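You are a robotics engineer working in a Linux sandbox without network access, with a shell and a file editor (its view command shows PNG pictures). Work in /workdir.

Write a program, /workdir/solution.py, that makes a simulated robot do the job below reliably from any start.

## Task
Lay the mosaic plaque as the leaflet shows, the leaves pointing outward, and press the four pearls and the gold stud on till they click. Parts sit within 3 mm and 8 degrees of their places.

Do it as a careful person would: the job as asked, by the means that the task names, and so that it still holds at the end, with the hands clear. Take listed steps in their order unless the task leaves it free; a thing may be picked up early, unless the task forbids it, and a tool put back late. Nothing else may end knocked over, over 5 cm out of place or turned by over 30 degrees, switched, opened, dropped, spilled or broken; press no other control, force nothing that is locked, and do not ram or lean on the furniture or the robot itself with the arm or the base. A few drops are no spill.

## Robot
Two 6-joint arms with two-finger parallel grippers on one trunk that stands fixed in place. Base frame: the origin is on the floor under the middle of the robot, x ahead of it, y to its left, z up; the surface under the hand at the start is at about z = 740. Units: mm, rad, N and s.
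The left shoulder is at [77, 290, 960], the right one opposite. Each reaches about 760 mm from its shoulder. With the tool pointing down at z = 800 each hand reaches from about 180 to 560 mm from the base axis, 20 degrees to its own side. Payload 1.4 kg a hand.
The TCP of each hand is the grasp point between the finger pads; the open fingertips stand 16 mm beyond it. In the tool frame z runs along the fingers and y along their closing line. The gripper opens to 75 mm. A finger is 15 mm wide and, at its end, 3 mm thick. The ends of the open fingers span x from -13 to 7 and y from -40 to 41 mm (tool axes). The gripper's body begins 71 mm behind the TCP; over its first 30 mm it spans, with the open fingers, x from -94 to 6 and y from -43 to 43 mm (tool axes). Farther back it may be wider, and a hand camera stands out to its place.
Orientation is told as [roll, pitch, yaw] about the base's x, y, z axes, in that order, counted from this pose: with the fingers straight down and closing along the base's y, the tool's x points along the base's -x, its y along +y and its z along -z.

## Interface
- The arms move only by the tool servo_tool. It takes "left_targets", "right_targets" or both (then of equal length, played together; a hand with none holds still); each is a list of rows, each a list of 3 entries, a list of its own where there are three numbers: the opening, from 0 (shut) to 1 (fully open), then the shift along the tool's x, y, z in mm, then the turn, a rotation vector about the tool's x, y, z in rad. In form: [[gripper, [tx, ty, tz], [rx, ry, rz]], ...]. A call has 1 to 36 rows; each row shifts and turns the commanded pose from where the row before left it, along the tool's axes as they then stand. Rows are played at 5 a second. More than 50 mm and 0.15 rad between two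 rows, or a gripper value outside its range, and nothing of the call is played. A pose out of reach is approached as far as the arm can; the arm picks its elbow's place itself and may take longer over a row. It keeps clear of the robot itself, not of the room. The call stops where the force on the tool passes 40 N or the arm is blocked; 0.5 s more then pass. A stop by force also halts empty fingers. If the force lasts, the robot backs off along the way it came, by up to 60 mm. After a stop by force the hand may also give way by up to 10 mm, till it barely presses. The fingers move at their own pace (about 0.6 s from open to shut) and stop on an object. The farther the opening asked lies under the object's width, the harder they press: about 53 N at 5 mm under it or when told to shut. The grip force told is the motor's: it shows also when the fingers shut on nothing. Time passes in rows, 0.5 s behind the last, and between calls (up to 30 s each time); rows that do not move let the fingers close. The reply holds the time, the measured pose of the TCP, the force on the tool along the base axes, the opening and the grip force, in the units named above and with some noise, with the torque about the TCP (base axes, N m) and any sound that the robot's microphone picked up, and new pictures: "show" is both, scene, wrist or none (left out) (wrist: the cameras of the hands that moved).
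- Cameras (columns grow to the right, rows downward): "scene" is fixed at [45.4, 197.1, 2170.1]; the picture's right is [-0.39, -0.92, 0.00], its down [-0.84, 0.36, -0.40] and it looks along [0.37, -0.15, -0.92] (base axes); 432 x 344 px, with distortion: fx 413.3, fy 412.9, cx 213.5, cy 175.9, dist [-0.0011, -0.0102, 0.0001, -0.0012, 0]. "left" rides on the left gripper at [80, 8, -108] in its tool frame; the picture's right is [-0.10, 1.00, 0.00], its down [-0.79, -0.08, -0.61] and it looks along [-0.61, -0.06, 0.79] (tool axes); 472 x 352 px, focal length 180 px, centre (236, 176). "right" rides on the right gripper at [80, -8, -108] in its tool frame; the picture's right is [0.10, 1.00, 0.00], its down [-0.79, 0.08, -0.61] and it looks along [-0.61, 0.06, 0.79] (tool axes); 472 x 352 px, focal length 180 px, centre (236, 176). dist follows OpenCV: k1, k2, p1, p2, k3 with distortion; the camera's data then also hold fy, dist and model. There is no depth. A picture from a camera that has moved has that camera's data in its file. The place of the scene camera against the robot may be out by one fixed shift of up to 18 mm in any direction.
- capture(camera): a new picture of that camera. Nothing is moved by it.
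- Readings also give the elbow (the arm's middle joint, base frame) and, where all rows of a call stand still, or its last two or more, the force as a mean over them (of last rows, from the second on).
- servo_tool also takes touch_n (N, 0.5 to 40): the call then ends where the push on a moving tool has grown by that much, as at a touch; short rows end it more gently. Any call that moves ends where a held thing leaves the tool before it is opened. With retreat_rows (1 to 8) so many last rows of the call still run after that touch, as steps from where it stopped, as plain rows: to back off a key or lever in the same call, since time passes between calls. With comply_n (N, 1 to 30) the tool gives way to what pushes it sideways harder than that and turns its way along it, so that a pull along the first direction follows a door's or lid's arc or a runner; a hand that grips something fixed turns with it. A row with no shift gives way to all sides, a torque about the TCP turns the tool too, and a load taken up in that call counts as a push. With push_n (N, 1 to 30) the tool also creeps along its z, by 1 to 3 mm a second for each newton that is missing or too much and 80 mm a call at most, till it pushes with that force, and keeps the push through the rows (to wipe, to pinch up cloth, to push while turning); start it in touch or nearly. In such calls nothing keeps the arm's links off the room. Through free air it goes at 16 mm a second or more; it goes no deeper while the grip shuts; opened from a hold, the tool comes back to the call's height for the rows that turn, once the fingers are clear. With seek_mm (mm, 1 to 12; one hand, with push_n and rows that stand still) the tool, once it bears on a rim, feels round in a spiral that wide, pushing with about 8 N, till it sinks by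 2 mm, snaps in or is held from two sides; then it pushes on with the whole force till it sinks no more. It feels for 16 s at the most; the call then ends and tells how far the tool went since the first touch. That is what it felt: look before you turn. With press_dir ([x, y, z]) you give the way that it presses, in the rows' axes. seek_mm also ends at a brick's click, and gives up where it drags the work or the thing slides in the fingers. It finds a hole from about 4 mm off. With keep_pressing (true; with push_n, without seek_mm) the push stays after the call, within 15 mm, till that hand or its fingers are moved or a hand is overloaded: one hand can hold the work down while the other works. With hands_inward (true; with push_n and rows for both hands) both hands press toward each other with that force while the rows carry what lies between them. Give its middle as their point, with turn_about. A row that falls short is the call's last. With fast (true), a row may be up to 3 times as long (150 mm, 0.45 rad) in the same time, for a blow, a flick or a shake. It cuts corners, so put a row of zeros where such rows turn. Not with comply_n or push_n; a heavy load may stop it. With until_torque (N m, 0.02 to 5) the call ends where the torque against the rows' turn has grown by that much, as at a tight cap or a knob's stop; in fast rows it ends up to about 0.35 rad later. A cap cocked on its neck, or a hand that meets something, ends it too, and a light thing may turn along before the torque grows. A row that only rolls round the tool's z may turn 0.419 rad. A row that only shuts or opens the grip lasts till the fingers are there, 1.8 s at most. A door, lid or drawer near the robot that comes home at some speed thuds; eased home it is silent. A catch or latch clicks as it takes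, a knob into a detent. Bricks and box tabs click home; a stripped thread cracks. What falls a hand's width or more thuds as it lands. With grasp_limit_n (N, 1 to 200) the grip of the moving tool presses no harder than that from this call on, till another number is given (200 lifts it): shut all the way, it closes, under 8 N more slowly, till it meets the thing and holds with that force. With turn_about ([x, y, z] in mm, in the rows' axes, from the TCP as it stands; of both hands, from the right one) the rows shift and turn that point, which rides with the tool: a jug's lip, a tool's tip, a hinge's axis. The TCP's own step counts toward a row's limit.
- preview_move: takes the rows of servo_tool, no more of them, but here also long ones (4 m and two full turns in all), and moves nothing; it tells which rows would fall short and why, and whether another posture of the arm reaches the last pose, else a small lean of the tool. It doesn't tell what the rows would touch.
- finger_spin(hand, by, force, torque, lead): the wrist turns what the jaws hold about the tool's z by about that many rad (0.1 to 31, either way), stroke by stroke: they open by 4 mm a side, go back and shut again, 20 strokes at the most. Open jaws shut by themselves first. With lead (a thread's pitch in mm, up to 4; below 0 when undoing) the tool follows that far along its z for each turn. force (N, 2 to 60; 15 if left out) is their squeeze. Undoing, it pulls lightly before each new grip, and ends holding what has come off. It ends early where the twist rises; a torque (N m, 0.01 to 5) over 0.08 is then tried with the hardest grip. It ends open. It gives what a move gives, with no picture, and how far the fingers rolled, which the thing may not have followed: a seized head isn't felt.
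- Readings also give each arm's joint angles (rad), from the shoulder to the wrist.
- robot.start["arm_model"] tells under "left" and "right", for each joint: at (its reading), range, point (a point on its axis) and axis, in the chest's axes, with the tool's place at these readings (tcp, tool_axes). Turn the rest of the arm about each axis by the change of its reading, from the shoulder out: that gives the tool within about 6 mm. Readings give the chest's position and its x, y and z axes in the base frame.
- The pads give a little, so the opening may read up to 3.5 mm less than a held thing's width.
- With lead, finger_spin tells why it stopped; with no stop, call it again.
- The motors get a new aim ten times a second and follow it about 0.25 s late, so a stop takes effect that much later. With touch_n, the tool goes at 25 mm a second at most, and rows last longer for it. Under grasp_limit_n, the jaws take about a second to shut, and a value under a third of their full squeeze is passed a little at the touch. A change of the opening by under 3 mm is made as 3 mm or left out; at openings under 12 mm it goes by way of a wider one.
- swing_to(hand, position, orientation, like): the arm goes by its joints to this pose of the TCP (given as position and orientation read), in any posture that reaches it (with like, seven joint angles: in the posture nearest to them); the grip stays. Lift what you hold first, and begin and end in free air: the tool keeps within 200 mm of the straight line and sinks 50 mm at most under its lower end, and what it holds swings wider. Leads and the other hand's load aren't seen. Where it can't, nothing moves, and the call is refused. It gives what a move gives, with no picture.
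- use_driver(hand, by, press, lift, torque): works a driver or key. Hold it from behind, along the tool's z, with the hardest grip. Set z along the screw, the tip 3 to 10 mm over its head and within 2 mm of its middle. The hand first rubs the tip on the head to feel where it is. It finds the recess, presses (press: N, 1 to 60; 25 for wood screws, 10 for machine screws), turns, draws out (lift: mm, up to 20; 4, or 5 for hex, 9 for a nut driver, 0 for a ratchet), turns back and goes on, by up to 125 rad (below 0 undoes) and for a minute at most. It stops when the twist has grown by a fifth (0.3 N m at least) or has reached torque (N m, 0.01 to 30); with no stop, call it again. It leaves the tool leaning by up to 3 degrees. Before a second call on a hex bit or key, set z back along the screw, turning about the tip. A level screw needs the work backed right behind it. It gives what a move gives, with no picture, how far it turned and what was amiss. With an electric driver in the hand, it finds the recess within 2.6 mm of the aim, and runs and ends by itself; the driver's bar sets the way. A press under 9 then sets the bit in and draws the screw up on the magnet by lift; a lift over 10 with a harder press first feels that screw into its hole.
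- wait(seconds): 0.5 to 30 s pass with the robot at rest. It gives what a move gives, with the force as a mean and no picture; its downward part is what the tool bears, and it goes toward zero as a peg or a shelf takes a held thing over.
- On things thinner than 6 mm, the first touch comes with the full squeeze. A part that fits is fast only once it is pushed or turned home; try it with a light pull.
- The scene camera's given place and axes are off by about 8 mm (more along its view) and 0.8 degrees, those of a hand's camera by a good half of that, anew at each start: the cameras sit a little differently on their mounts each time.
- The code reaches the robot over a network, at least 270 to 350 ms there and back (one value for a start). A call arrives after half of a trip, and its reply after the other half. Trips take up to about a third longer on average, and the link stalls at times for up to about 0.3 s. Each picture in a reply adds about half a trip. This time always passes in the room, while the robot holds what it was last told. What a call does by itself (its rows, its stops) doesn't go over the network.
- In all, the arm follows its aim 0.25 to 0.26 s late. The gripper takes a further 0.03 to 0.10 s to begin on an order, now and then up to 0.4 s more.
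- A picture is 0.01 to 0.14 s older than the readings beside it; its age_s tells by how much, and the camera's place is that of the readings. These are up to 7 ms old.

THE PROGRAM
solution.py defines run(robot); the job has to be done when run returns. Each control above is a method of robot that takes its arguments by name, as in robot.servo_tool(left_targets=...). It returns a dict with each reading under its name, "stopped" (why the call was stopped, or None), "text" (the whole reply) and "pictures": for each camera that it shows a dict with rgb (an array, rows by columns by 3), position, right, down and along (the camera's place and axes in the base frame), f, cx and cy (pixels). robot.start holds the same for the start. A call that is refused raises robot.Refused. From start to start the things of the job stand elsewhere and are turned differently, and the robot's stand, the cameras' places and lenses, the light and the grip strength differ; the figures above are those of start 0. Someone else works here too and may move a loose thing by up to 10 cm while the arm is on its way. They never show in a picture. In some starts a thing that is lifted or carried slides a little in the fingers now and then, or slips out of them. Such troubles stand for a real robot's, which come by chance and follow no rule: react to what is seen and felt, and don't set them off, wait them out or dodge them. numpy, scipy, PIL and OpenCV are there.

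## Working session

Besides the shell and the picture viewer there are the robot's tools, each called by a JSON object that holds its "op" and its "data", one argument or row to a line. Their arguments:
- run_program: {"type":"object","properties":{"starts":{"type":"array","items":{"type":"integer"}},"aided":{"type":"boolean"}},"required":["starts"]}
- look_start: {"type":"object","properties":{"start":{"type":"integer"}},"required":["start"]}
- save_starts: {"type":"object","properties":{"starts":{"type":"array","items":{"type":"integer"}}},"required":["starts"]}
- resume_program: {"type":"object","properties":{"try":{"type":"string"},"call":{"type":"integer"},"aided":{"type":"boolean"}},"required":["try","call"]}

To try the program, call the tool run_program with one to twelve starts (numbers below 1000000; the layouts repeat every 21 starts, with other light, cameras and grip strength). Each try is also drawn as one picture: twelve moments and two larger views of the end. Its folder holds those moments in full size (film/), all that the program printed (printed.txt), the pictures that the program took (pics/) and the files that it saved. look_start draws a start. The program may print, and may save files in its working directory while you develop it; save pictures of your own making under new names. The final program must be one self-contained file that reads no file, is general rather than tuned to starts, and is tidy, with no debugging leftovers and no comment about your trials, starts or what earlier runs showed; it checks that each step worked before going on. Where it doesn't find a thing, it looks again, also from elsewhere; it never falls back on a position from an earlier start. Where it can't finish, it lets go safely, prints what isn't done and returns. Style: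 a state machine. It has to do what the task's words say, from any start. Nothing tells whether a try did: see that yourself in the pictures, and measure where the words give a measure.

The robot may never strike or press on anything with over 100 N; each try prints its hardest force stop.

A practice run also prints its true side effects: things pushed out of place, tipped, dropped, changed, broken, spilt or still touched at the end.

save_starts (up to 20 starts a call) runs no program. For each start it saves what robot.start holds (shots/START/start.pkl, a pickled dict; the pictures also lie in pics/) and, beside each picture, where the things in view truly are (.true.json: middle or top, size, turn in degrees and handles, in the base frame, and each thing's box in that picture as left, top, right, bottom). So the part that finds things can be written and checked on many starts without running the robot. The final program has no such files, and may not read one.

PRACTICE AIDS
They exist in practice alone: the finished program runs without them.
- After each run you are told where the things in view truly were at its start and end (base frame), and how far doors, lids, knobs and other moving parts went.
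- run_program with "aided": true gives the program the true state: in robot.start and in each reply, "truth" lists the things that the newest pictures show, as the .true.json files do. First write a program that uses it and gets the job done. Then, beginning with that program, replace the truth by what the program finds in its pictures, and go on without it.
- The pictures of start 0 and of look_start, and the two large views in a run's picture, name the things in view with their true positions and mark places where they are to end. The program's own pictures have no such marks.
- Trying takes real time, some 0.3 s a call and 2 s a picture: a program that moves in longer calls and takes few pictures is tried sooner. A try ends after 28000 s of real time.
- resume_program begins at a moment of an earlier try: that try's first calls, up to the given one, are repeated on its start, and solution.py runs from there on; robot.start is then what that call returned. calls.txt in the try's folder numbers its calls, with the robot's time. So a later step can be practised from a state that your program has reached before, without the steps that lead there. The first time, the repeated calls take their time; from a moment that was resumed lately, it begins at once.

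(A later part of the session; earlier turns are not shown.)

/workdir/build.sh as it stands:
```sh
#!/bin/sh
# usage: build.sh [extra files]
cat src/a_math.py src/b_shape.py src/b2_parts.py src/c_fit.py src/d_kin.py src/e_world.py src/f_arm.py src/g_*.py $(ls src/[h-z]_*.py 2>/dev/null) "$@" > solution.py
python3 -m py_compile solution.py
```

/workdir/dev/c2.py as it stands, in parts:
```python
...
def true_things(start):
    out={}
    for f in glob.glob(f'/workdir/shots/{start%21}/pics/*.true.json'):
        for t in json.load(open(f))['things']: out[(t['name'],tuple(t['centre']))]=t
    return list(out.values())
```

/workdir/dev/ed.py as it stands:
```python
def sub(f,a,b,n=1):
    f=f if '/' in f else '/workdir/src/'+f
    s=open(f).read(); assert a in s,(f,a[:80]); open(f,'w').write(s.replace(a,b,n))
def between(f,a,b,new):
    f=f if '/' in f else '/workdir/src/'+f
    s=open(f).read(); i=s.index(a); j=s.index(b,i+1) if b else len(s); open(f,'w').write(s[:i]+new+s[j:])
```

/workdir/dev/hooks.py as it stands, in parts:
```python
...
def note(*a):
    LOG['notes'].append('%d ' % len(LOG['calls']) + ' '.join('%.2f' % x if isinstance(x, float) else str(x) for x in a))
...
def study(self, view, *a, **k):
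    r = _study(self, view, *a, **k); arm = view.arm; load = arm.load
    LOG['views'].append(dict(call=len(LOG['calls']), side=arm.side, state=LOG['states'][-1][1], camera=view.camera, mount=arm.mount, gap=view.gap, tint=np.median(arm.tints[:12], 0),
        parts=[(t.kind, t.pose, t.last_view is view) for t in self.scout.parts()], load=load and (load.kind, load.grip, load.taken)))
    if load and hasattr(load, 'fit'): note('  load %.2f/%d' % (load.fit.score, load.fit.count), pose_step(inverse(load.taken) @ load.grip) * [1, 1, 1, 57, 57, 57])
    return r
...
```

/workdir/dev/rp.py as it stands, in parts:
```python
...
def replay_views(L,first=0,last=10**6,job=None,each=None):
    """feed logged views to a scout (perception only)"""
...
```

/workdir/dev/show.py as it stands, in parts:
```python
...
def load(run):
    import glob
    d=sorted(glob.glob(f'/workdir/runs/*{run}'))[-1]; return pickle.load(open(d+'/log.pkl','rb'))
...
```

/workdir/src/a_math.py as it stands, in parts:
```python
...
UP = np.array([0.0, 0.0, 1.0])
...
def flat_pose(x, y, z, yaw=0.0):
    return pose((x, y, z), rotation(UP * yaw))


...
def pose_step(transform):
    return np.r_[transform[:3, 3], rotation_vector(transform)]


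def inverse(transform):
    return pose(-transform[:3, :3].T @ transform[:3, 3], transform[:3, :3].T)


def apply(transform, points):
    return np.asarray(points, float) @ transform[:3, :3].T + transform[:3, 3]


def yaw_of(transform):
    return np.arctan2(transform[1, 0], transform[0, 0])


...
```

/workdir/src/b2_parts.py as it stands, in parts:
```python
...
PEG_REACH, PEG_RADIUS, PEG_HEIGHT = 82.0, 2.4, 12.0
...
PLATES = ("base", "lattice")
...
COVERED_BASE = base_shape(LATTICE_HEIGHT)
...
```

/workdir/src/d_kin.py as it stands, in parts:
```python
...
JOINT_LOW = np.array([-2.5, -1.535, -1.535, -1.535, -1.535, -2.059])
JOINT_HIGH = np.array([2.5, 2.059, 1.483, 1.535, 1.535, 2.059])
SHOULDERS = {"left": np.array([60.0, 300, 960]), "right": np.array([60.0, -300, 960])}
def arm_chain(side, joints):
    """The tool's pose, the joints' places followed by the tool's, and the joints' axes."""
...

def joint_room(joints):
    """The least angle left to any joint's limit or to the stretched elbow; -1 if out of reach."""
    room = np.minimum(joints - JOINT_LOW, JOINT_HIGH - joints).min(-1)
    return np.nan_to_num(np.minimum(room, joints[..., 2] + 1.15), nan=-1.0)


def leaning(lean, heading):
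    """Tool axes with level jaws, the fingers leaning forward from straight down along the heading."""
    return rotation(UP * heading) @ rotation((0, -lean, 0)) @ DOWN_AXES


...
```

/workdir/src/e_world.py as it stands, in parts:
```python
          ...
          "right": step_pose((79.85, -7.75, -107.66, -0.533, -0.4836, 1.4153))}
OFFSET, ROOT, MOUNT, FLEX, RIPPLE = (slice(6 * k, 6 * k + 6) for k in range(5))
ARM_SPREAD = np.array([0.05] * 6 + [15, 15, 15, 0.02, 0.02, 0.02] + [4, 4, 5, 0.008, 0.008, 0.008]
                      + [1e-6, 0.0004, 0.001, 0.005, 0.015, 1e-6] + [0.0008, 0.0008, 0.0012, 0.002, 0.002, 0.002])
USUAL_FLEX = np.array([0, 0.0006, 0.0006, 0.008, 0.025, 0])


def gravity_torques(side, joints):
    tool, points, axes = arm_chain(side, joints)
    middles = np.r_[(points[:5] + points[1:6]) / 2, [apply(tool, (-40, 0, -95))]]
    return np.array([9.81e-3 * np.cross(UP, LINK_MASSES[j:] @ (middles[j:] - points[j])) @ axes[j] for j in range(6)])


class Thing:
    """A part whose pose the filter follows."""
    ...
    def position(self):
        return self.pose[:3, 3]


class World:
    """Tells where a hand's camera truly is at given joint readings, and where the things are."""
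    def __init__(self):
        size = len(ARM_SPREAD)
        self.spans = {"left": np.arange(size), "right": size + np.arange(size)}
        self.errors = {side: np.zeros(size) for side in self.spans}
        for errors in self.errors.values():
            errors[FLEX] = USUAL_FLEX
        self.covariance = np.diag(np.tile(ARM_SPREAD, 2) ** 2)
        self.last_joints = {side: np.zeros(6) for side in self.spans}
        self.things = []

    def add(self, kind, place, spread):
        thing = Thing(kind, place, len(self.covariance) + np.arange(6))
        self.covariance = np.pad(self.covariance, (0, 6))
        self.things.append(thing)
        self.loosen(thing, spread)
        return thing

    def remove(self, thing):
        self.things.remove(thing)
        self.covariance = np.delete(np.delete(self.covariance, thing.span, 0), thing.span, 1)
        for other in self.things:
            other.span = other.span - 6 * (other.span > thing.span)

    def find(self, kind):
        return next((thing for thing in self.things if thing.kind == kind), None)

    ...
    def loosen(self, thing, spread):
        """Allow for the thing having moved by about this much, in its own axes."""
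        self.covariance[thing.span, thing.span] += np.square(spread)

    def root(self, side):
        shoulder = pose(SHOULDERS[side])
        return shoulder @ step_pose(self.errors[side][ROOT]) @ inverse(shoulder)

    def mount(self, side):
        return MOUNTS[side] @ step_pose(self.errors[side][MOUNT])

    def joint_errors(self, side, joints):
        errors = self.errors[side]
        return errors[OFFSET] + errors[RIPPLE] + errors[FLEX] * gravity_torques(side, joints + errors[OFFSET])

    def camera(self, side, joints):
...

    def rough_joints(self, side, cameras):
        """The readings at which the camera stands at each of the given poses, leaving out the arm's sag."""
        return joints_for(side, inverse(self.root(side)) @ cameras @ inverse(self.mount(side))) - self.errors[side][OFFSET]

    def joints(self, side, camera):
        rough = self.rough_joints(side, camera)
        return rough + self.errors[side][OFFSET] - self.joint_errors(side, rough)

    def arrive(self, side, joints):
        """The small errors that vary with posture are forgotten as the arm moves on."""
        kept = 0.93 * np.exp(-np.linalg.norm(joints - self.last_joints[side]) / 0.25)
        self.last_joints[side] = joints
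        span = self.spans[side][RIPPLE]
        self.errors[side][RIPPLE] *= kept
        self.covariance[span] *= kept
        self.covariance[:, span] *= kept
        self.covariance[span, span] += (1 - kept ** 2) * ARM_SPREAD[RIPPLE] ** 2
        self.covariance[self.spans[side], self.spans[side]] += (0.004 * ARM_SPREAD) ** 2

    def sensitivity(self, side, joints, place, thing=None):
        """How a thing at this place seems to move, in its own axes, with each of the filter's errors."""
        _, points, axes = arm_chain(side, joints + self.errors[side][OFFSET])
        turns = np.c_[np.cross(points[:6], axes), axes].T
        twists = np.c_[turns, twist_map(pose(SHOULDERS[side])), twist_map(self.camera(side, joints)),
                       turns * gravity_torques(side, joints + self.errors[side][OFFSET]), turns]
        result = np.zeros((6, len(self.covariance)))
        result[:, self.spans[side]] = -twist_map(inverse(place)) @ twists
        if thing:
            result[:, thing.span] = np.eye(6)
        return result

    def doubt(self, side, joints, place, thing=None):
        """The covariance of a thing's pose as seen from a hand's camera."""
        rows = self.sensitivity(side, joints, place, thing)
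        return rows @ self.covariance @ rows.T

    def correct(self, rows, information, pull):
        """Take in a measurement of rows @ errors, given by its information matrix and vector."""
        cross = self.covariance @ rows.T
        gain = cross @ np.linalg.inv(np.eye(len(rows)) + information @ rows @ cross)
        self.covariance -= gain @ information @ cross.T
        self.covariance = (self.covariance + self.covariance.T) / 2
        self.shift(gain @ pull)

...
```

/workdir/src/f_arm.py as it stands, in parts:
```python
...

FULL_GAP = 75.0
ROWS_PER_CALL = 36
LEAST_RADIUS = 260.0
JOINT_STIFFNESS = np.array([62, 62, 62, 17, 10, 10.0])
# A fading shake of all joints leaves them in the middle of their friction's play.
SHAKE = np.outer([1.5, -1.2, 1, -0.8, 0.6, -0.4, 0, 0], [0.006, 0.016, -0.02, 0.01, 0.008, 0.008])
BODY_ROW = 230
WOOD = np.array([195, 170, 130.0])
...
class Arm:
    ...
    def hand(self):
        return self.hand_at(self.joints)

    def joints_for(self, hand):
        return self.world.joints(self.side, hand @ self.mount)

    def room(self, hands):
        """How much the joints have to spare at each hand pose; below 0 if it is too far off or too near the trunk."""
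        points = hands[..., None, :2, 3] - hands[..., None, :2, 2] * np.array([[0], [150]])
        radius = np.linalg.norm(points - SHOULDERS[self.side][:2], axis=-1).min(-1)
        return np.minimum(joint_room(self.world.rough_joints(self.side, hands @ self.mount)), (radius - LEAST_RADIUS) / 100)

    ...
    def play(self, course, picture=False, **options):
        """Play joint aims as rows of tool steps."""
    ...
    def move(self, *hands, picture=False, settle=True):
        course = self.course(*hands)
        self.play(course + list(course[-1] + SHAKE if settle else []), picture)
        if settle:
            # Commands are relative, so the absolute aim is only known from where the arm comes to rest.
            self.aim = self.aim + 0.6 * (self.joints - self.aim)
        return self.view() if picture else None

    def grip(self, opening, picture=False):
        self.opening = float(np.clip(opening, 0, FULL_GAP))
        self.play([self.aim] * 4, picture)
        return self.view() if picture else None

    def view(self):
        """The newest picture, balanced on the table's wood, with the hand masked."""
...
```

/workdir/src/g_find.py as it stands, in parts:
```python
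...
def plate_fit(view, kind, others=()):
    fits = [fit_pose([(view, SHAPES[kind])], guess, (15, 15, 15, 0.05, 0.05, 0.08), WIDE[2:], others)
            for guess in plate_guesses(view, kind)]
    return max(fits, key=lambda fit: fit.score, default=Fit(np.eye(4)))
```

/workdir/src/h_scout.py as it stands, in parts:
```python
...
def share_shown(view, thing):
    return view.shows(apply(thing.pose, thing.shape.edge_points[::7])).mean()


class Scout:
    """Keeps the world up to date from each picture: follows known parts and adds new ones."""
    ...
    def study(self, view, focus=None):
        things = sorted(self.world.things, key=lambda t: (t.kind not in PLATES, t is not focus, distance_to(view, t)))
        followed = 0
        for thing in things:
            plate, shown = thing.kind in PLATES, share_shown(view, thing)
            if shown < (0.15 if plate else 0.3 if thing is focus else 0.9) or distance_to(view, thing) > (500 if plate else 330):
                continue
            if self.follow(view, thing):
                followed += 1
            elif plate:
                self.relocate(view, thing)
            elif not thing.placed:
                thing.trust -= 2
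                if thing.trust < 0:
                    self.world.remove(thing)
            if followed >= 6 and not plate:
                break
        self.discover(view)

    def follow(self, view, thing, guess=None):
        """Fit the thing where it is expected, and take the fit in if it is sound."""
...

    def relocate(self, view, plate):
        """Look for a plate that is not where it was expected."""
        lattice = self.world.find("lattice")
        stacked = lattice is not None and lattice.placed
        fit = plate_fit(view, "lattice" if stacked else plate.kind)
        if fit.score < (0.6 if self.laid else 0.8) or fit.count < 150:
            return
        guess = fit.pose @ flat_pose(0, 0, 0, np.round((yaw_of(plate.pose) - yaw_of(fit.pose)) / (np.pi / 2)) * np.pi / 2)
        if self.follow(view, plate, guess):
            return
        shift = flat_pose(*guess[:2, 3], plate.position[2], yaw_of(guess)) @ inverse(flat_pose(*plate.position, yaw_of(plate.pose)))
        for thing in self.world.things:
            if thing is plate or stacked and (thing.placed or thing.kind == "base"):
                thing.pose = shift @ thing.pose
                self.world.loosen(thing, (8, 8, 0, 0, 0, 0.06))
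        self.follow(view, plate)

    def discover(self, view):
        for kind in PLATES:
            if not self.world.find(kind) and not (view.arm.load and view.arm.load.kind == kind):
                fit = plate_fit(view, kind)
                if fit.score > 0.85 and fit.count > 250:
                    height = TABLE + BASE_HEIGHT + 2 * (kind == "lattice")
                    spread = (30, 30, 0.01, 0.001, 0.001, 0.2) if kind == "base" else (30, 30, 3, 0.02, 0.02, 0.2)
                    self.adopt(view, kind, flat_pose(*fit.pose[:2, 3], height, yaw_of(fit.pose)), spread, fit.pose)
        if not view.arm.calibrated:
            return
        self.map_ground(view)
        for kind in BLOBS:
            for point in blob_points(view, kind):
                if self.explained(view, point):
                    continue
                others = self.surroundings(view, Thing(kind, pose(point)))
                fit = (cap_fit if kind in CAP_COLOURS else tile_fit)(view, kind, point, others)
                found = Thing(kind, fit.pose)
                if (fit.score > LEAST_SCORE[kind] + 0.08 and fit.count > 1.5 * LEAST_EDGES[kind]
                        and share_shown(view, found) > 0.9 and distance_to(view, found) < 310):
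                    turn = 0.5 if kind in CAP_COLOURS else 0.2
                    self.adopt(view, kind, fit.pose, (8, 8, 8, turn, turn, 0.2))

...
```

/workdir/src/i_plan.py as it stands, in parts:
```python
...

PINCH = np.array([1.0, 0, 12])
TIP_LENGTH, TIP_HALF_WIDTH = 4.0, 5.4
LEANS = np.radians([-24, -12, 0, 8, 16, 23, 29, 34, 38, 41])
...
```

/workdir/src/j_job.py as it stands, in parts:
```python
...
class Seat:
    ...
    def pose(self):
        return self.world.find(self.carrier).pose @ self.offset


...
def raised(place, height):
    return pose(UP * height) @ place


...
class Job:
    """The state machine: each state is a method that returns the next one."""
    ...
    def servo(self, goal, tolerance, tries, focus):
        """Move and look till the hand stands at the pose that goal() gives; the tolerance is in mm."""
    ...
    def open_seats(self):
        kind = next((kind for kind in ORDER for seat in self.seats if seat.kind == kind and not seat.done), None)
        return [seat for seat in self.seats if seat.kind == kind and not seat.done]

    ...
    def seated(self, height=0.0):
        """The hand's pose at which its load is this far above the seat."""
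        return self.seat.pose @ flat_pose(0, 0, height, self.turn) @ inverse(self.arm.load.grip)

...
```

View /workdir/start0/pics/000_scene.png

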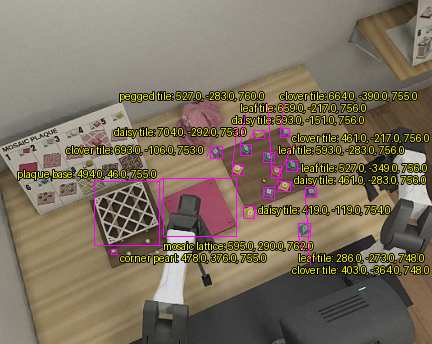

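```bash
cd /workdir && cat dev/t16.py exp/e6.py; cat runs/013_start1/notes.txt | head -80; ls runs/013_start1; cat shots/1/pics/*scene*.true.json | head -c 2500
```

```text
from c2 import *
def replay(run):
    S,L=pickle.load(open(f'runs/{run}/log.pkl','rb')); W=World(); arms={s:Arm(Stub(S),s,W) for s in('left','right')}; sc=Scout(W); V=[]
    for i,(tag,side,r) in enumerate(L):
        A=arms[side]; A.take(r); v=A.view(); v.tag=tag
        if tag=='cal':
            A.find_fingers(v)
            if i==0 or L[i-1][1]!=side: W.observe_mount(side,A.mount,[1,1,1.5,.01,.01,.01]); v.camera=W.camera(side,v.joints)
        else: A.calibrated=True
        t0=time.time(); sc.study(v); v.dt=time.time()-t0; V.append(v)
    return W,arms,sc,V
if __name__=='__main__':
  ims=[]
  for s in (1,2,3,5,7,14,17,18):
    W,arms,sc,V=replay(f'011_start{s}')
    print(s,'%.1fs'%np.mean([v.dt for v in V]),' '.join('%s%d(%.0f,%d°%s)'%(t.kind[:2],t.trust,t.position[2]-740,np.degrees(tilt_of(t.pose)),'L'*t.levelled) for t in sorted(W.things,key=lambda t:t.kind)))
    H=sc.heights(); ims.append(cv2.applyColorMap(np.clip((H[::-1,::-1]-738)*6,0,255).astype(np.uint8),cv2.COLORMAP_JET))
  mont(ims,3,'v/a.png',.8)

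SURVEY={'left':((560,340),),'right':()}
Scout.relocate=lambda *a:None
def choose(self):
    A=self.arms['left']; self.use(A); b=self.world.find('lattice').position; q0=A.joints_for(pose(b+[-20,0,60],leaning(.3,0)))
    A.move(pose(b+[-60,0,80],leaning(.3,0)))
    for q3 in (-.5,-.7,-.8,-.9,-1.0,-1.1,-1.2,-1.0,-.8,-.6):
        q=q0.copy(); d=q3-q[2]; q[1]-=d*.5; q[2]+=d; q[3]-=d*.5
        A.play([A.aim+(q-A.aim)*k/3 for k in (1,2,3)]+list(q+SHAKE),True); v=A.view()
        LOG['views'].append(dict(call=len(LOG['calls']),side='left',state='sweep',camera=v.camera,mount=A.mount,gap=v.gap,tint=np.median(A.tints[:12],0),parts=[(t.kind,t.pose,0) for t in self.world.things],load=None,aim=q))
Job.choose=choose
CALIBRATION=CALIBRATION[:5]
_cal=Job.calibrate
def calibrate(self):
    r=self.arms.pop('right'); self.travel(PARKING['right'],False,False); self.arm=self.arms['left']; return _cal(self)
Job.calibrate=calibrate
0 > calibrate r None t=0
24 > choose r None t=127
25 > approach l lattice t=54
26 > grasp l lattice t=138
31   load 0.79/356 [-0.19 -0.    0.09 -0.07  0.04 -0.01]
31 > carry l lattice t=155
32   load 0.84/376 [ 0.03 -0.16  0.92 -9.33 -7.3   0.21]
32 > insert l lattice t=162
33   load 0.82/367 [ 0.03 -0.12  0.92 -9.38 -7.29  0.18]
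33 err [ 11.03 -27.25  21.68 -85.58 -36.86 -21.34]
34   load 0.81/360 [ 0.02 -0.14  0.93 -9.33 -7.26  0.18]
34 err [  5.42 -11.32  16.44 -35.66 -15.72  -9.93]
35   load 0.79/354 [ 0.02 -0.17  0.9  -9.33 -7.27  0.17]
35 err [  1.86  -5.75  15.38 -15.09  -4.26  -5.85]
36   load 0.76/339 [ 0.01 -0.15  0.95 -9.34 -7.31  0.2 ]
36 err [ 1.34 -1.29 14.33 -6.24 -2.75 -0.31]
37   load 0.76/338 [ 0.01 -0.15  0.92 -9.32 -7.27  0.19]
37 down [ 1.59 -0.9   9.16 -7.81 -8.57 -0.09] [-6.4  3.8  2.3]
39 lattice [ 1.   -2.27  0.96 -2.79  1.31  2.06]
39 > capviews l lattice t=187
calls.txt
film
film.png
log.pkl
notes.txt
pics
printed.txt
solution.py
{"time_s": 0.0, "things": [{"name": "plaque base", "centre": [507.0, 74.0, 755.0], "size": [204.0, 204.0, 30.0], "yaw": -93.0, "tilt": 0, "foot_top_z": [740.0, 770.0], "box": [133, 184, 223, 229]}, {"name": "mosaic lattice", "centre": [593.0, 345.0, 762.0], "size": [184.0, 184.0, 5.0], "yaw": -83.0, "tilt": 0, "foot_top_z": [760.0, 765.0], "box": [121, 156, 188, 184]}, {"name": "daisy tile", "centre": [527.0, -167.0, 756.0], "size": [48.0, 48.0, 16.0], "yaw": 7.0, "tilt": 0, "foot_top_z": [748.0, 764.0], "box": [226, 228, 238, 238]}, {"name": "daisy tile", "centre": [415.0, -307.0, 753.0], "size": [48.0, 48.0, 16.0], "yaw": 145.0, "tilt": 17, "foot_top_z": [736.0, 771.0], "box": [223, 265, 243, 280]}, {"name": "daisy tile", "centre": [673.0, -270.0, 756.0], "size": [48.0, 48.0, 16.0], "yaw": -114.0, "tilt": 0, "foot_top_z": [748.0, 764.0], "box": [288, 228, 304, 240]}, {"name": "daisy tile", "centre": [593.0, -101.0, 756.0], "size": [48.0, 48.0, 16.0], "yaw": -7.0, "tilt": 0, "foot_top_z": [748.0, 764.0], "box": [228, 214, 238, 223]}, {"name": "leaf tile", "centre": [363.0, -144.0, 748.0], "size": [48.0, 48.0, 16.0], "yaw": 61.0, "tilt": 0, "foot_top_z":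 [740.0, 756.0], "box": [168, 245, 186, 257]}, {"name": "leaf tile", "centre": [527.0, -299.0, 756.0], "size": [48.0, 48.0, 16.0], "yaw": -92.0, "tilt": 0, "foot_top_z": [748.0, 764.0], "box": [258, 249, 272, 260]}, {"name": "leaf tile", "centre": [593.0, -233.0, 756.0], "size": [48.0, 48.0, 16.0], "yaw": -85.0, "tilt": 0, "foot_top_z": [748.0, 764.0], "box": [259, 231, 272, 241]}, {"name": "leaf tile", "centre": [669.0, -126.0, 756.0], "size": [48.0, 48.0, 16.0], "yaw": -109.0, "tilt": 0, "foot_top_z": [748.0, 764.0], "box": [257, 210, 268, 219]}, {"name": "clover tile", "centre": [461.0, -167.0, 756.0], "size": [48.0, 48.0, 16.0], "yaw": -84.0, "tilt": 0, "foot_top_z": [748.0, 764.0], "box": [205, 236, 219, 245]}, {"name": "clover tile", "centre": [350.0, -229.0, 748.0], "size": [48.0, 48.0, 16.0], "yaw": 16.0, "tilt": 0, "foot_top_z": [740.0, 756.0], "box": [183, 262, 199, 273]}, {"name": "clover tile", "centre": [527.0, -101.0, 756.0], "size": [48.0, 48.0, 16.0], "yaw": -84.0, "tilt": 0, "foot_top_z": [748.0, 764.0], "box": [211, 219, 223, 229]}, {"name": "clover tile", "centre": [593.0, -167.0, 756.0], "size": [48.0, 48.0, 16.0], "yaw": 180.0, "tilt": 0, "foot_top_z": [748.0, 764.0], "box": [245, 223, 256, 232]}, {"name": "pegged tile", "centre": [527.0, -233.0, 760.0], "size": [48.0, 48.0, 23.0], "yaw
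```

```bash
cd /workdir && cat > dev/p1.py <<'EOF'
from ed import *
sub('e_world.py','''OFFSET, ROOT, MOUNT, FLEX, RIPPLE = (slice(6 * k, 6 * k + 6) for k in range(5))
ARM_SPREAD = np.array([0.05] * 6 + [15, 15, 15, 0.02, 0.02, 0.02] + [4, 4, 5, 0.008, 0.008, 0.008]
                      + [1e-6, 0.0004, 0.001, 0.005, 0.015, 1e-6] + [0.0008, 0.0008, 0.0012, 0.002, 0.002, 0.002])
USUAL_FLEX = np.array([0, 0.0006, 0.0006, 0.008, 0.025, 0])
''','''OFFSET, ROOT, MOUNT, FLEX, RIPPLE = (slice(6 * k, 6 * k + 6) for k in range(5))
STRETCH = 30
ARM_SPREAD = np.array([0.05] * 6 + [22, 22, 15, 0.02, 0.02, 0.02] + [4, 4, 5, 0.008, 0.008, 0.008]
                      + [1e-6, 0.0004, 0.001, 0.005, 0.015, 1e-6] + [0.0008, 0.0008, 0.0012, 0.002, 0.002, 0.002] + [0.07])
USUAL_FLEX = np.array([0, 0.0006, 0.0006, 0.008, 0.025, 0])
# A nearly stretched arm falls short of its readings: the elbow stays more bent, the hand keeps its direction.
FOLDING = np.array([0, -0.49, 1, -0.51, 0, 0])
ELBOWS = np.linspace(-1.12, 1.6, 273)


def stretch_of(elbow):
    return np.exp(np.minimum((-1 - elbow) / 0.115, 1.1))
''')
sub('e_world.py','''        for errors in self.errors.values():
            errors[FLEX] = USUAL_FLEX
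        self.covariance = np.diag(np.tile(ARM_SPREAD, 2) ** 2)
        self.last_joints = {side: np.zeros(6) for side in self.spans}
        self.things = []
''','''        self.covariance = np.diag(np.tile(ARM_SPREAD, 2) ** 2)
        self.last_joints = {side: np.zeros(6) for side in self.spans}
        self.things = []
        for side, errors in self.errors.items():
            errors[FLEX], errors[STRETCH] = USUAL_FLEX, 0.04
            # In the middle of its reach a hand pointing down is within some mm of where it is read.
            tool = pose(SHOULDERS[side] + (380, 0, -100), leaning(0, 0))
            self.correct(self.sensitivity(side, joints_for(side, tool), tool)[:3], np.eye(3) / 6 ** 2, np.zeros(3))
''')
sub('e_world.py','''        return errors[OFFSET] + errors[RIPPLE] + errors[FLEX] * gravity_torques(side, joints + errors[OFFSET])
''','''        return (errors[OFFSET] + errors[RIPPLE] + errors[FLEX] * gravity_torques(side, joints + errors[OFFSET])
                + errors[STRETCH] * stretch_of(joints[2]) * FOLDING)
''')
between('e_world.py','    def rough_joints','    def arrive','''    def rough_joints(self, side, cameras):
        """The readings at which the camera stands at each of the given poses, leaving out the arm's sag and stretch."""
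        return joints_for(side, inverse(self.root(side)) @ cameras @ inverse(self.mount(side))) - self.errors[side][OFFSET]

    def elbows(self, side):
        """The elbow's readings, as far as the arm's reach grows with them, and the angles that they stand for."""
        bent = ELBOWS + self.errors[side][STRETCH] * stretch_of(ELBOWS)
        first = np.argmax(np.diff(bent) > 0.25 * np.diff(ELBOWS))
        return ELBOWS[first:], bent[first:]

    def joints(self, side, camera):
        joints = rough = self.rough_joints(side, camera)
        readings, bent = self.elbows(side)
        for _ in range(2):
            stretch = self.errors[side][STRETCH] * stretch_of(joints[2]) * FOLDING
            wanted = rough + self.errors[side][OFFSET] - self.joint_errors(side, joints) + stretch
            joints = wanted + (np.interp(wanted[2], bent, readings) - wanted[2]) * FOLDING
        return joints

''')
sub('e_world.py','''        self.covariance[self.spans[side], self.spans[side]] += (0.004 * ARM_SPREAD) ** 2
''','''        self.covariance[self.spans[side], self.spans[side]] += (0.004 * ARM_SPREAD) ** 2
        stretch = self.spans[side][STRETCH]
        self.covariance[stretch, stretch] += (1 - kept) * (0.003 + 0.15 * abs(self.errors[side][STRETCH])) ** 2
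''')
sub('e_world.py','''turns * gravity_torques(side, joints + self.errors[side][OFFSET]), turns]''','''turns * gravity_torques(side, joints + self.errors[side][OFFSET]), turns,
                       turns @ FOLDING * stretch_of(joints[2])]''')
sub('e_world.py','''        _, points, axes = arm_chain(side, joints + self.errors[side][OFFSET])
''','''        _, points, axes = arm_chain(side, joints + self.joint_errors(side, joints))
''')
sub('d_kin.py','''def joint_room(joints):
    """The least angle left to any joint's limit or to the stretched elbow; -1 if out of reach."""
    room = np.minimum(joints - JOINT_LOW, JOINT_HIGH - joints).min(-1)
    return np.nan_to_num(np.minimum(room, joints[..., 2] + 1.15), nan=-1.0)''','''def joint_room(joints):
    """The least angle left to any joint's limit; -1 if out of reach."""
    return np.nan_to_num(np.minimum(joints - JOINT_LOW, JOINT_HIGH - joints).min(-1), nan=-1.0)''')
sub('f_arm.py','''        return np.minimum(joint_room(self.world.rough_joints(self.side, hands @ self.mount)), (radius - LEAST_RADIUS) / 100)''',
'''        joints = self.world.rough_joints(self.side, hands @ self.mount)
        straight = np.fmin(joints[..., 2] - self.world.elbows(self.side)[1][0], joint_room(joints))
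        return np.minimum(straight, (radius - LEAST_RADIUS) / 100)''')
EOF
cd dev && python3 p1.py && cd .. && cat > dev/t28.py <<'EOF'
from rp import *
for run in sys.argv[1:]:
    L=load(run); Scout.relocate=lambda *a:None
    def each(J,v,e):
        t=J.world.find('lattice')
        if e['state']=='sweep': print('%.2f'%v.joints[2], t.last_view is v,'k=%.3f'%J.world.errors['left'][STRETCH],t.position,J.world.elbows('left')[0][0],np.abs(J.world.joints('left',v.camera)-v.joints).max().round(4))
    replay_views(L,each=each)
EOF
cd dev && python3 t28.py 014_start1 014_start2; python3 - <<'EOF'
from c2 import *
for s in range(20):
    T=true_things(s); d=[(min(np.hypot(t['centre'][0]-60,t['centre'][1]-y) for y in(300,-300)),t['name'],t['centre'],t['tilt']) for t in T if 'tile' in t['name'] or 'stud' in t['name']]
    print(s,' '.join('%s%.0f'%(n[:2],x) for x,n,c,tl in sorted(d)[::-1] if x>615 or 'stud' in n))
EOF
```

```text
-0.50 True k=0.161 [589.64 351.78 760.96] -0.9300000000000002 0.0
-0.70 True k=0.186 [589.96 351.73 760.97] -0.9100000000000001 0.0
-0.78 True k=0.209 [590.13 351.72 761.02] -0.9000000000000001 0.0
-0.89 True k=0.201 [590.19 351.76 761.12] -0.9000000000000001 0.0001
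-1.00 True k=0.166 [590.35 351.53 761.18] -0.9200000000000002 0.0881
-1.06 False k=0.166 [590.35 351.53 761.18] -0.9200000000000002 0.2486
-1.15 True k=0.144 [590.45 351.44 761.22] -0.9400000000000002 0.4183
-0.94 False k=0.144 [590.45 351.44 761.22] -0.9400000000000002 0.0001
-0.79 True k=0.157 [590.59 351.21 761.29] -0.9300000000000002 0.0
-0.58 True k=0.158 [590.59 351.2  761.33] -0.9300000000000002 0.0
-0.50 True k=0.006 [538.79 393.68 760.79] -1.12 0.0
-0.70 True k=0.005 [538.85 393.69 760.78] -1.12 0.0
-0.79 True k=0.005 [538.69 391.29 760.81] -1.12 0.0
-0.88 True k=0.004 [535.19 394.77 760.83] -1.12 0.0
-1.01 True k=0.011 [536.41 394.17 760.83] -1.12 0.0
-1.09 True k=0.007 [537.16 392.72 760.82] -1.12 0.0
-1.18 True k=0.007 [534.78 392.47 760.86] -1.12 0.0583
-0.97 True k=0.009 [531.86 391.93 760.88] -1.12 0.0
-0.80 True k=0.010 [530.15 392.4  760.9 ] -1.12 0.0
-0.60 True k=0.010 [527.19 393.61 760.99] -1.12 0.0
0 cl662 da644
1 le633
2 
3 
4 cl663 da620
5 
6 
7 le638 le621
8 
9 le617
10 le626
11 
12 
13 
14 le632
15 
16 da644 da616
17 le627
18 le645
19 
```

```bash
cd /workdir/dev && cat > t28.py <<'EOF'
from rp import *
_ob=World.observe
def ob(s,side,joints,thing,fit,noise):
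    if thing.kind in PLATES:
        m=pose_step(inverse(thing.pose)@fit.pose); d=s.doubt(side,joints,thing.pose,thing)+noise
        print('   ',thing.kind,m*[1,1,1,1e3,1e3,1e3],'chi %.0f'%(m@np.linalg.solve(d,m)),'%.2f/%d'%(fit.score,fit.count))
    _ob(s,side,joints,thing,fit,noise)
World.observe=ob
for run in sys.argv[1:]:
    L=load(run); Scout.relocate=lambda *a:None
    def each(J,v,e):
        t=J.world.find('lattice')
        print('%.2f'%v.joints[2],'k=%.3f'%J.world.errors['left'][STRETCH],t and t.position,J.world.find('base').position,J.world.errors['left'][OFFSET]*1e3)
    replay_views(L,each=each)
EOF
python3 t28.py 014_start2; cat ../shots/2/pics/*scene*.true.json | head -c 400
```

```text
    base [ 0.07 -0.03 -5.3  -0.9  19.29 -0.41] chi 1 0.95/272
    lattice [ 0.15  0.14  0.67  1.35 -3.24 -0.38] chi 0 0.99/446
-0.41 k=0.040 [541.19 392.91 760.46] [402.82 138.88 758.  ] [ 0.45 -3.49 -3.01  1.58 18.18  1.53]
    base [-0.56 -0.98 -0.66  1.55  2.8   1.92] chi 1 0.98/394
    lattice [-0.84 -0.75  1.51 -3.89 -1.2   0.43] chi 2 0.98/439
0.04 k=0.040 [537.35 393.39 761.25] [402.64 137.81 758.  ] [ -1.03  -1.74   0.36  -4.69  16.57 -12.68]
    base [ 0.48  0.69 -0.84  6.12  0.89 -0.83] chi 1 0.93/360
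0.37 k=0.039 [538.42 392.89 761.18] [403.09 137.7  758.  ] [ 1.04  7.72  0.26 -6.94 12.66 -9.27]
    base [-0.5  -0.6   0.8  -1.73 -1.97  3.93] chi 2 0.96/362
    lattice [-0.3   0.25 -0.06  0.8   3.87  0.48] chi 1 0.98/438
0.63 k=0.040 [537.97 392.98 760.9 ] [402.08 137.91 758.  ] [ 1.62  1.5   6.45 -3.96  2.48 -7.14]
    base [-1.17  1.79  0.42  6.7   3.85  0.84] chi 4 0.94/299
    lattice [-0.21 -0.    0.07  0.09 -0.42  0.69] chi 0 0.99/446
-0.38 k=0.038 [537.66 392.85 760.84] [402.03 137.7  758.  ] [ 2.96  0.3   3.33 -3.7   2.51 -5.84]
    lattice [-0.07  1.81 -0.41  7.57 -3.11  0.53] chi 3 0.93/416
    base [-0.47 -0.09 -0.74  0.86  2.22 -1.66] chi 2 0.92/101
-1.03 k=0.027 [538.02 393.72 760.8 ] [402.19 138.42 758.  ] [ 4.01  7.99  7.61 -4.6   0.53 -4.91]
    lattice [ 1.66 -0.38  0.68 -0.17 -0.32  0.49] chi 2 0.93/419
-0.50 k=0.006 [538.79 393.68 760.79] [402.57 138.47 758.  ] [ 5.84  9.72  5.84 -2.87  1.72 -1.05]
    lattice [ 0.43  0.11  0.02 -0.11 -0.49 -1.84] chi 1 0.92/411
-0.70 k=0.005 [538.85 393.69 760.78] [402.52 138.5  758.  ] [ 5.74  9.66  5.16 -2.08  2.03 -0.89]
    lattice [-0.05 -0.07 -0.04  0.03 -1.45 -0.09] chi 1 0.92/411
-0.79 k=0.005 [538.69 391.29 760.81] [399.29 137.72 758.  ] [-4.56  8.99  5.83 -2.51  2.09 -0.84]
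    lattice [ 0.23 -0.7   0.04 -0.39 -0.51 -1.77] chi 2 0.94/421
-0.88 k=0.004 [535.19 394.77 760.83] [400.55 138.31 758.  ] [12.35  8.8   5.81 -2.57  2.11 -0.67]
    lattice [-0.01 -0.07 -0.13 -1.18  1.38 -0.07] chi 1 0.94/426
-1.01 k=0.011 [536.41 394.17 760.83] [402.38 137.4  758.  ] [14.28  8.8   6.16 -3.02  1.96 -0.75]
    lattice [-0.02  0.25  0.11 -1.71 -1.94  0.06] chi 2 0.92/417
-1.09 k=0.007 [537.16 392.72 760.82] [401.22 136.9  758.  ] [ 7.7   8.02  5.92 -2.56  2.39 -0.75]
    lattice [ 0.2   0.42  0.22  0.67 -1.07  0.91] chi 1 0.93/417
-1.18 k=0.007 [534.78 392.47 760.86] [399.61 136.24 758.  ] [10.07  8.24  5.28 -2.02  2.36 -1.  ]
    lattice [-0.22 -0.15  0.09 -0.46 -0.34 -1.22] chi 1 0.93/420
-0.97 k=0.009 [531.86 391.93 760.88] [397.68 135.19 758.  ] [13.33  8.03  5.81 -2.69  2.31 -1.45]
    lattice [ 0.11 -0.21  0.02  0.62  0.34 -0.4 ] chi 1 0.92/416
-0.80 k=0.010 [530.15 392.4  760.9 ] [396.21 135.54 758.  ] [14.14  8.35  5.47 -2.55  2.18 -1.49]
    lattice [ 0.13  0.27  0.4  -0.3   0.68  0.13] chi 1 0.92/414
-0.60 k=0.010 [527.19 393.61 760.99] [395.84 135.38 758.  ] [22.77  9.29  4.98 -2.19  2.38 -1.58]
{"time_s": 0.0, "things": [{"name": "plaque base", "centre": [407.0, 136.0, 755.0], "size": [204.0, 204.0, 30.0], "yaw": 102.0, "tilt": 0, "foot_top_z": [740.0, 770.0], "box": [111, 181, 219, 271]}, {"name": "mosaic lattice", "centre": [545.0, 390.0, 762.0], "size": [184.0, 184.0, 5.0], "yaw": -90.0, "tilt": 0, "foot_top_z": [760.0, 765.0], "box": [131, 119, 201, 176]}, {"name": "daisy tile", "cen
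```

```bash
cd /workdir && cat > dev/p1.py <<'EOF'
from ed import *
sub('e_world.py','np.array([0.05] * 6 + [22, 22, 15, 0.02, 0.02, 0.02] +','np.array([0.05] * 6 + [22, 22, 15, 0.02, 0.02, 1e-6] +')
between('e_world.py','            # In the middle of its reach','    def add(','''            # In the middle of its reach a hand is about where it is read; there the right one defines the filter's frame.
            tool = pose(SHOULDERS[side] + (380, 0, -100), leaning(0, 0))
            rows = self.sensitivity(side, joints_for(side, tool), tool)[:3]
            rows = np.r_[rows, np.eye(2 * size)[self.spans[side][:1]]]
            spread = np.array((0.1, 0.1, 6, 1e-4) if side == "right" else (12, 12, 6, 0.05))
            self.correct(rows, np.diag(1 / spread ** 2), np.zeros(4))

''')
between('h_scout.py','            if self.follow(view, thing):\n                followed += 1','            if followed >= 6','''            if self.follow(view, thing):
                followed += 1
            elif plate and not view.arm.calibrated:
                self.follow(view, thing, self.plate_guess(view, thing))
            elif not plate and not thing.placed:
                thing.trust -= 2
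                if thing.trust < 0:
                    self.world.remove(thing)
''')
between('h_scout.py','    def relocate(','    def discover','''    def plate_guess(self, view, plate):
        """Where the picture shows a plate, whatever the filter expects; None if it does not show it well."""
        lattice = self.world.find("lattice")
        stacked = lattice is not None and lattice.placed
        fit = plate_fit(view, "lattice" if stacked else plate.kind)
        if fit.score < (0.6 if self.laid else 0.8) or fit.count < 150 or share_shown(view, Thing(plate.kind, fit.pose)) < 0.55:
            return None
        return fit.pose @ flat_pose(0, 0, 0, np.round((yaw_of(plate.pose) - yaw_of(fit.pose)) / (np.pi / 2)) * np.pi / 2)

    def relocate(self, view, plate):
        """Look for a plate that has been moved, and move what lies on it along."""
        guess = self.plate_guess(view, plate)
        if guess is None:
            return False
        shift = flat_pose(*guess[:2, 3], plate.position[2], yaw_of(guess)) @ inverse(flat_pose(*plate.position, yaw_of(plate.pose)))
        stack = [thing for thing in self.world.things if thing.placed or thing.kind == "base"]
        moved = stack if plate in stack else [plate]
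        for thing in moved:
            thing.pose = shift @ thing.pose
            self.world.loosen(thing, (8, 8, 0, 0, 0, 0.06))
        return all([self.follow(view, thing) or thing is not plate for thing in moved])

''')
EOF
cd dev && python3 p1.py && cat > t29.py <<'EOF'
from rp import *
for run in sys.argv[1:]:
    L=load(run); out=[]
    def each(J,v,e):
        t=J.world.find('base'); out.append('%s%d:%.1f,%.1f'%(e['side'][0],t.last_view is v,*t.position[:2]))
    J=replay_views(L,each=each,last=32); print(run,' '.join(out)); print([J.world.errors[s][STRETCH] for s in ('left','right')])
EOF
python3 t29.py 013_start1 013_start14 012_start2; cd ..; python3 dev/t16.py
```

```text
013_start1 l1:501.7,83.9 l1:503.9,80.3 l1:504.9,80.0 l1:505.7,77.4 l1:505.9,77.7 l1:506.7,78.7 l0:501.9,79.4 l1:500.7,80.1 l1:500.9,80.1 r1:506.8,79.8 r1:505.1,78.1 r1:504.7,76.9 r1:505.8,76.0 r1:505.9,76.2 r1:506.5,76.5 r0:507.0,75.7 r0:507.0,75.7 r1:507.2,75.1 r1:506.9,75.3 r1:507.0,75.2 r1:507.0,75.2 r0:507.0,75.2 l1:507.1,75.2 l0:507.1,75.2 l0:507.1,75.2 l0:507.1,75.2 l1:507.1,75.2 l0:507.1,75.2
[np.float64(0.174162219567392), np.float64(-0.010685564755999659)]
013_start14 l1:492.3,27.3 l1:495.8,26.9 l1:496.1,26.5 l1:500.4,27.7 l1:501.9,26.6 l1:502.1,25.9 l0:502.4,25.9 l1:502.4,26.5 l0:502.3,26.4 r1:500.0,25.8 r1:501.5,27.0 r1:500.4,27.6 r1:500.3,27.1 r1:500.0,27.0 r1:499.9,27.3 r0:499.9,27.3 r0:499.9,27.7 r0:499.9,28.2 r1:499.6,28.0 r1:499.8,27.9 r1:499.8,27.8 r0:499.8,28.0 l0:499.8,28.0 l0:499.8,28.0 l1:499.8,28.0 l0:499.8,28.0 l0:499.8,28.0 l0:499.8,28.0
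[np.float64(0.04040890636789066), np.float64(-0.025595715866174488)]
012_start2 l1:402.9,138.6 l1:403.2,138.7 l1:403.5,138.0 l1:402.5,137.8 l1:402.6,137.8 l1:402.7,138.9 l1:401.9,139.5 l1:403.7,140.1
[np.float64(0.05649196281977133), np.float64(0.04)]
1 0.4s ba3(18,0°) cl3(8,0°L) cl2(8,0°L) cl3(8,0°L) cl1(-1,0°) da3(8,0°L) da2(8,0°L) da3(8,0°L) da1(9,18°) la3(21,0°) le1(8,1°) le3(8,0°L) le2(0,0°L) le2(8,0°L) pe2(8,0°L) pe3(9,0°L) pe3(9,0°L) pe0(8,0°L) pe3(8,0°L) st1(12,20°)
2 0.5s ba3(18,0°) cl3(8,0°L) cl2(8,0°L) cl2(8,0°L) da1(8,1°) da2(8,0°L) da2(8,0°L) da1(9,1°) la3(20,0°) le3(8,0°L) le3(8,0°L) le2(6,18°) le1(7,1°) pe3(9,0°L) pe3(8,0°L) pe3(8,0°L) pe2(-1,17°) pe2(8,0°L) st1(29,84°)
3 0.4s ba3(18,0°) cl3(8,0°L) cl3(8,0°L) cl1(-1,0°) cl1(5,16°) da2(8,0°L) da2(8,0°L) da1(7,2°) la3(20,0°) le3(8,0°L) le2(8,0°L) le3(8,0°L) pe3(8,0°L) pe3(8,0°L) pe3(10,19°) pe3(9,0°L) pe1(6,1°) st1(7,24°)
5 0.4s ba3(18,0°) cl2(8,0°L) cl3(8,0°L) cl2(8,0°L) cl1(6,1°) da2(8,0°L) da1(8,1°) da2(8,0°L) la3(20,0°) le3(5,15°) le3(8,0°L) le3(8,0°L) pe3(8,0°L) pe3(9,0°L) pe3(8,0°L) pe1(38,72°) st1(32,93°)
7 0.4s ba3(18,0°) cl3(8,0°L) cl3(8,0°L) cl1(5,2°) cl1(-1,0°) da3(8,0°L) da3(8,0°L) da1(0,0°) da2(8,0°L) la3(20,0°) le2(8,0°L) le2(8,0°L) le1(-1,0°) le2(8,0°L) pe3(8,0°L) pe2(8,0°L) pe3(8,0°L) pe2(8,0°L) pe2(8,0°L)
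14 0.5s ba3(18,0°) cl3(8,0°L) cl1(4,15°) cl2(8,0°L) da3(8,0°L) da3(8,0°L) da1(-0,0°) da2(8,0°L) la3(21,0°) le2(8,0°L) le3(8,0°L) le2(8,0°L) le1(5,1°) pe3(9,18°) pe2(8,0°L) pe1(8,14°) pe2(8,0°L) st1(-0,44°)
17 0.4s ba3(18,0°) cl3(8,0°L) cl3(8,0°L) cl1(6,0°) da3(8,0°L) da3(8,0°L) da1(5,15°) da2(8,0°L) la3(20,0°) le3(8,0°L) le3(8,0°L) le2(8,0°L) le1(8,1°) pe3(8,0°L) pe3(7,0°L) pe3(8,0°L) pe2(-8,27°) pe2(8,0°L)
18 0.5s ba3(18,0°) cl3(8,0°L) cl3(8,0°L) cl1(-2,0°) cl1(-0,0°) da3(8,0°L) da3(8,0°L) da3(8,0°L) da2(8,0°L) la3(20,0°) le3(8,0°L) le3(8,0°L) le1(10,1°) pe3(7,0°L) pe3(8,0°L) pe2(10,17°) pe2(8,0°L) pe2(9,80°) pe2(8,0°L) st1(-7,60°)
```

```bash
cd /workdir && cat > dev/p1.py <<'EOF'
from ed import *
sub('e_world.py','there the right one defines','there the left one defines')
sub('e_world.py','if side == "right" else (12','if side == "left" else (12')
sub('f_arm.py','''SHAKE = np.outer([1.5, -1.2, 1, -0.8, 0.6, -0.4, 0, 0], [0.006, 0.016, -0.02, 0.01, 0.008, 0.008])
''','''PLAY = np.array([0.006, 0.016, -0.02, 0.01, 0.008, 0.008])
SHAKE = np.outer([1.5, -1.2, 1, -0.8, 0.6, -0.4, 0, 0], PLAY)
''')
sub('f_arm.py','''    def grip(self, opening''','''    def bearing(self, hand, force):
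        """The joint aims at which the soft arm, held at this pose, pushes with the given force."""
        joints = self.joints_for(hand)
        _, points, axes = arm_chain(self.side, joints)
        return joints + np.cross(axes, apply(hand, PINCH) - points[:6]) @ force / 1000 / JOINT_STIFFNESS

    def glide(self, *legs, tremble=0.9, picture=False):
        """Go through (joint aims, rows) legs while the joints tremble, so that friction does not hold them back."""
        course = [self.aim]
        for goal, count in legs:
            course += list(np.linspace(course[-1], goal, count + 1)[1:])
        course += course[-1:] * 5
        swings = tremble * (-1.0) ** np.arange(len(course)) * np.minimum(np.arange(len(course))[::-1] - 1, 4).clip(0) / 4
        self.play(list(course + np.outer(swings, PLAY))[1:], picture)
        return self.view() if picture else None

    def grip(self, opening''')
sub('f_arm.py','FULL_GAP = 75.0\n','FULL_GAP = 75.0\nPINCH = np.array([1.0, 0, 12])\n')
sub('i_plan.py','PINCH = np.array([1.0, 0, 12])\n','')
EOF
cd dev && python3 p1.py && cd .. && cat > exp/e7.py <<'EOF'

def off(self): return pose_step(inverse(self.seat.pose@flat_pose(0,0,0,self.turn))@self.arm.hand@self.arm.load.grip)*[1,1,1,57,57,57]
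def insert(self):
    arm,seat=self.arm,self.seat; kind=seat.kind; carrier=self.world.find(seat.carrier)
    if kind=='lattice':
        ok=self.servo(lambda:self.seated(PEG_HEIGHT+5),1.0,4,carrier); note('hover',ok,off(self),carrier.last_view is not None)
        self.study(arm.glide((arm.bearing(self.seated(3),-1*UP),8),picture=True),carrier); note('down',off(self),arm.force)
        place=seat.pose@flat_pose(0,0,0,self.turn); arm.grip(60); arm.load=None
        carrier.shape=COVERED_BASE; self.world.loosen(carrier,(1,1,0,0,0,.01))
        t=self.world.add('lattice',seat.pose@flat_pose(0,0,0,self.turn),(1,1,2,.02,.02,.02)); t.placed=True
        self.study(arm.move(raised(arm.hand,50),picture=True)); note('lattice',pose_step(inverse(seat.pose@flat_pose(0,0,0,self.turn))@t.pose)*[1,1,1,57,57,57])
    else:
        ok=self.servo(lambda:self.seated(7+5),1.0,4,carrier); note('hover',ok,off(self),arm.force)
        self.study(arm.glide((arm.bearing(self.seated(3),-2*UP),8),picture=True),carrier); note('down',off(self),arm.force)
        for f in (6,12,18,24):
            arm.glide((arm.bearing(self.seated(0),-f*UP),4),tremble=.5); note('press',f,off(self),arm.force,arm.reply['text'][-200:] if f==6 else '')
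            if 'click' in arm.reply['text']: break
        self.study(arm.glide((arm.bearing(self.seated(0),0*UP),4),picture=True),carrier); note('relaxed',off(self),arm.force)
        arm.grip(28); arm.load=None; self.scout.laid.append((kind,carrier,seat.offset))
        self.study(arm.move(raised(arm.hand,40),picture=True))
    seat.filled=seat.done=True
    return self.choose
Job.insert=insert
STOP_AT=lambda J,s: s=='choose' and J.open_seats()[0].kind=='pegged'
EOF
./build.sh dev/hooks.py exp/e7.py
```

```text
(no output)
```

{"op": "run_program", "data": {
  "starts": [0,2]
}}

```text
start 0: the program ran to its end; ended at 292 s after 68 calls; force stops 0; side effects: mp pearl0 is still touched; picture: runs/015_start0/film.png
truly, at the start (base frame, mm): plaque base middle [494.0, 46.0, 755.0], turned -89.0 degrees; mosaic lattice middle [595.0, 290.0, 762.0], turned -90.0 degrees; daisy tile middle [419.0, -119.0, 754.0], turned 130.0 degrees; daisy tile middle [461.0, -283.0, 756.0], turned 0.0 degrees; daisy tile middle [704.0, -292.0, 753.0], turned 47.0 degrees; daisy tile middle [593.0, -151.0, 756.0], turned -7.0 degrees; leaf tile middle [286.0, -273.0, 748.0], turned 44.0 degrees; leaf tile middle [527.0, -349.0, 756.0], turned -92.0 degrees; leaf tile middle [593.0, -283.0, 756.0], turned -85.0 degrees; leaf tile middle [659.0, -217.0, 756.0], turned -95.0 degrees; clover tile middle [461.0, -217.0, 756.0], turned -84.0 degrees; clover tile middle [403.0, -364.0, 748.0], turned -62.0 degrees; clover tile middle [693.0, -106.0, 753.0], turned 46.0 degrees; clover tile middle [664.0, -390.0, 755.0], turned 114.0 degrees; pegged tile middle [527.0, -283.0, 760.0], turned -91.0 degrees; corner pearl middle [478.0, 376.0, 755.0], turned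 25.0 degrees
truly, at the end (base frame, mm): plaque base middle [494.0, 46.0, 755.0], turned -89.0 degrees; mosaic lattice middle [494.0, 46.0, 760.0], turned -89.0 degrees; daisy tile middle [419.0, -119.0, 754.0], turned 130.0 degrees; daisy tile middle [461.0, -283.0, 756.0], turned 0.0 degrees; daisy tile middle [704.0, -292.0, 753.0], turned 47.0 degrees; daisy tile middle [593.0, -151.0, 756.0], turned -7.0 degrees; leaf tile middle [286.0, -273.0, 748.0], turned 44.0 degrees; leaf tile middle [527.0, -349.0, 756.0], turned -92.0 degrees; leaf tile middle [593.0, -283.0, 756.0], turned -85.0 degrees; leaf tile middle [659.0, -217.0, 756.0], turned -95.0 degrees; clover tile middle [461.0, -217.0, 756.0], turned -84.0 degrees; clover tile middle [403.0, -364.0, 748.0], turned -62.0 degrees; clover tile middle [693.0, -106.0, 753.0], turned 46.0 degrees; clover tile middle [664.0, -390.0, 755.0], turned 114.0 degrees; pegged tile middle [527.0, -283.0, 760.0], turned -91.0 degrees; corner pearl middle [411.0, -38.0, 778.0], turned -27.0 degrees
calls 68 views 52 cpu 26

start 2: the program ran to its end; ended at 371 s after 87 calls; force stops 0; side effects: mp pearl3 is still touched; picture: runs/015_start2/film.png
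truly, at the start (base frame, mm): plaque base middle [407.0, 136.0, 755.0], turned 102.0 degrees; mosaic lattice middle [545.0, 390.0, 762.0], turned -90.0 degrees; daisy tile middle [477.0, -117.0, 756.0], turned 7.0 degrees; daisy tile middle [411.0, -183.0, 756.0], turned 0.0 degrees; daisy tile middle [596.0, -265.0, 756.0], turned -4.0 degrees; daisy tile middle [543.0, -51.0, 756.0], turned -7.0 degrees; leaf tile middle [368.0, -43.0, 754.0], turned -149.0 degrees; leaf tile middle [493.0, -257.0, 756.0], turned -83.0 degrees; leaf tile middle [543.0, -183.0, 756.0], turned -85.0 degrees; leaf tile middle [624.0, -109.0, 756.0], turned -164.0 degrees; clover tile middle [275.0, -126.0, 748.0], turned -139.0 degrees; clover tile middle [411.0, -249.0, 756.0], turned -179.0 degrees; clover tile middle [477.0, -51.0, 756.0], turned -84.0 degrees; clover tile middle [543.0, -117.0, 756.0], turned 180.0 degrees; pegged tile middle [629.0, -187.0, 760.0], turned 104.0 degrees; corner pearl middle [428.0, 454.0, 755.0], turned -165.0 degrees
truly, at the end (base frame, mm): plaque base middle [407.0, 136.0, 755.0], turned 102.0 degrees; mosaic lattice middle [406.0, 136.0, 760.0], turned -168.0 degrees; daisy tile middle [477.0, -117.0, 756.0], turned 7.0 degrees; daisy tile middle [411.0, -183.0, 756.0], turned 0.0 degrees; daisy tile middle [596.0, -265.0, 756.0], turned -4.0 degrees; daisy tile middle [543.0, -51.0, 756.0], turned -7.0 degrees; leaf tile middle [368.0, -43.0, 754.0], turned -149.0 degrees; leaf tile middle [493.0, -257.0, 756.0], turned -83.0 degrees; leaf tile middle [543.0, -183.0, 756.0], turned -85.0 degrees; leaf tile middle [624.0, -109.0, 756.0], turned -164.0 degrees; clover tile middle [275.0, -126.0, 748.0], turned -139.0 degrees; clover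 tile middle [411.0, -249.0, 756.0], turned -179.0 degrees; clover tile middle [477.0, -51.0, 756.0], turned -84.0 degrees; clover tile middle [543.0, -117.0, 756.0], turned 180.0 degrees; pegged tile middle [629.0, -187.0, 760.0], turned 104.0 degrees; corner pearl middle [504.0, 72.0, 771.0], turned 152.0 degrees
calls 87 views 62 cpu 30
```

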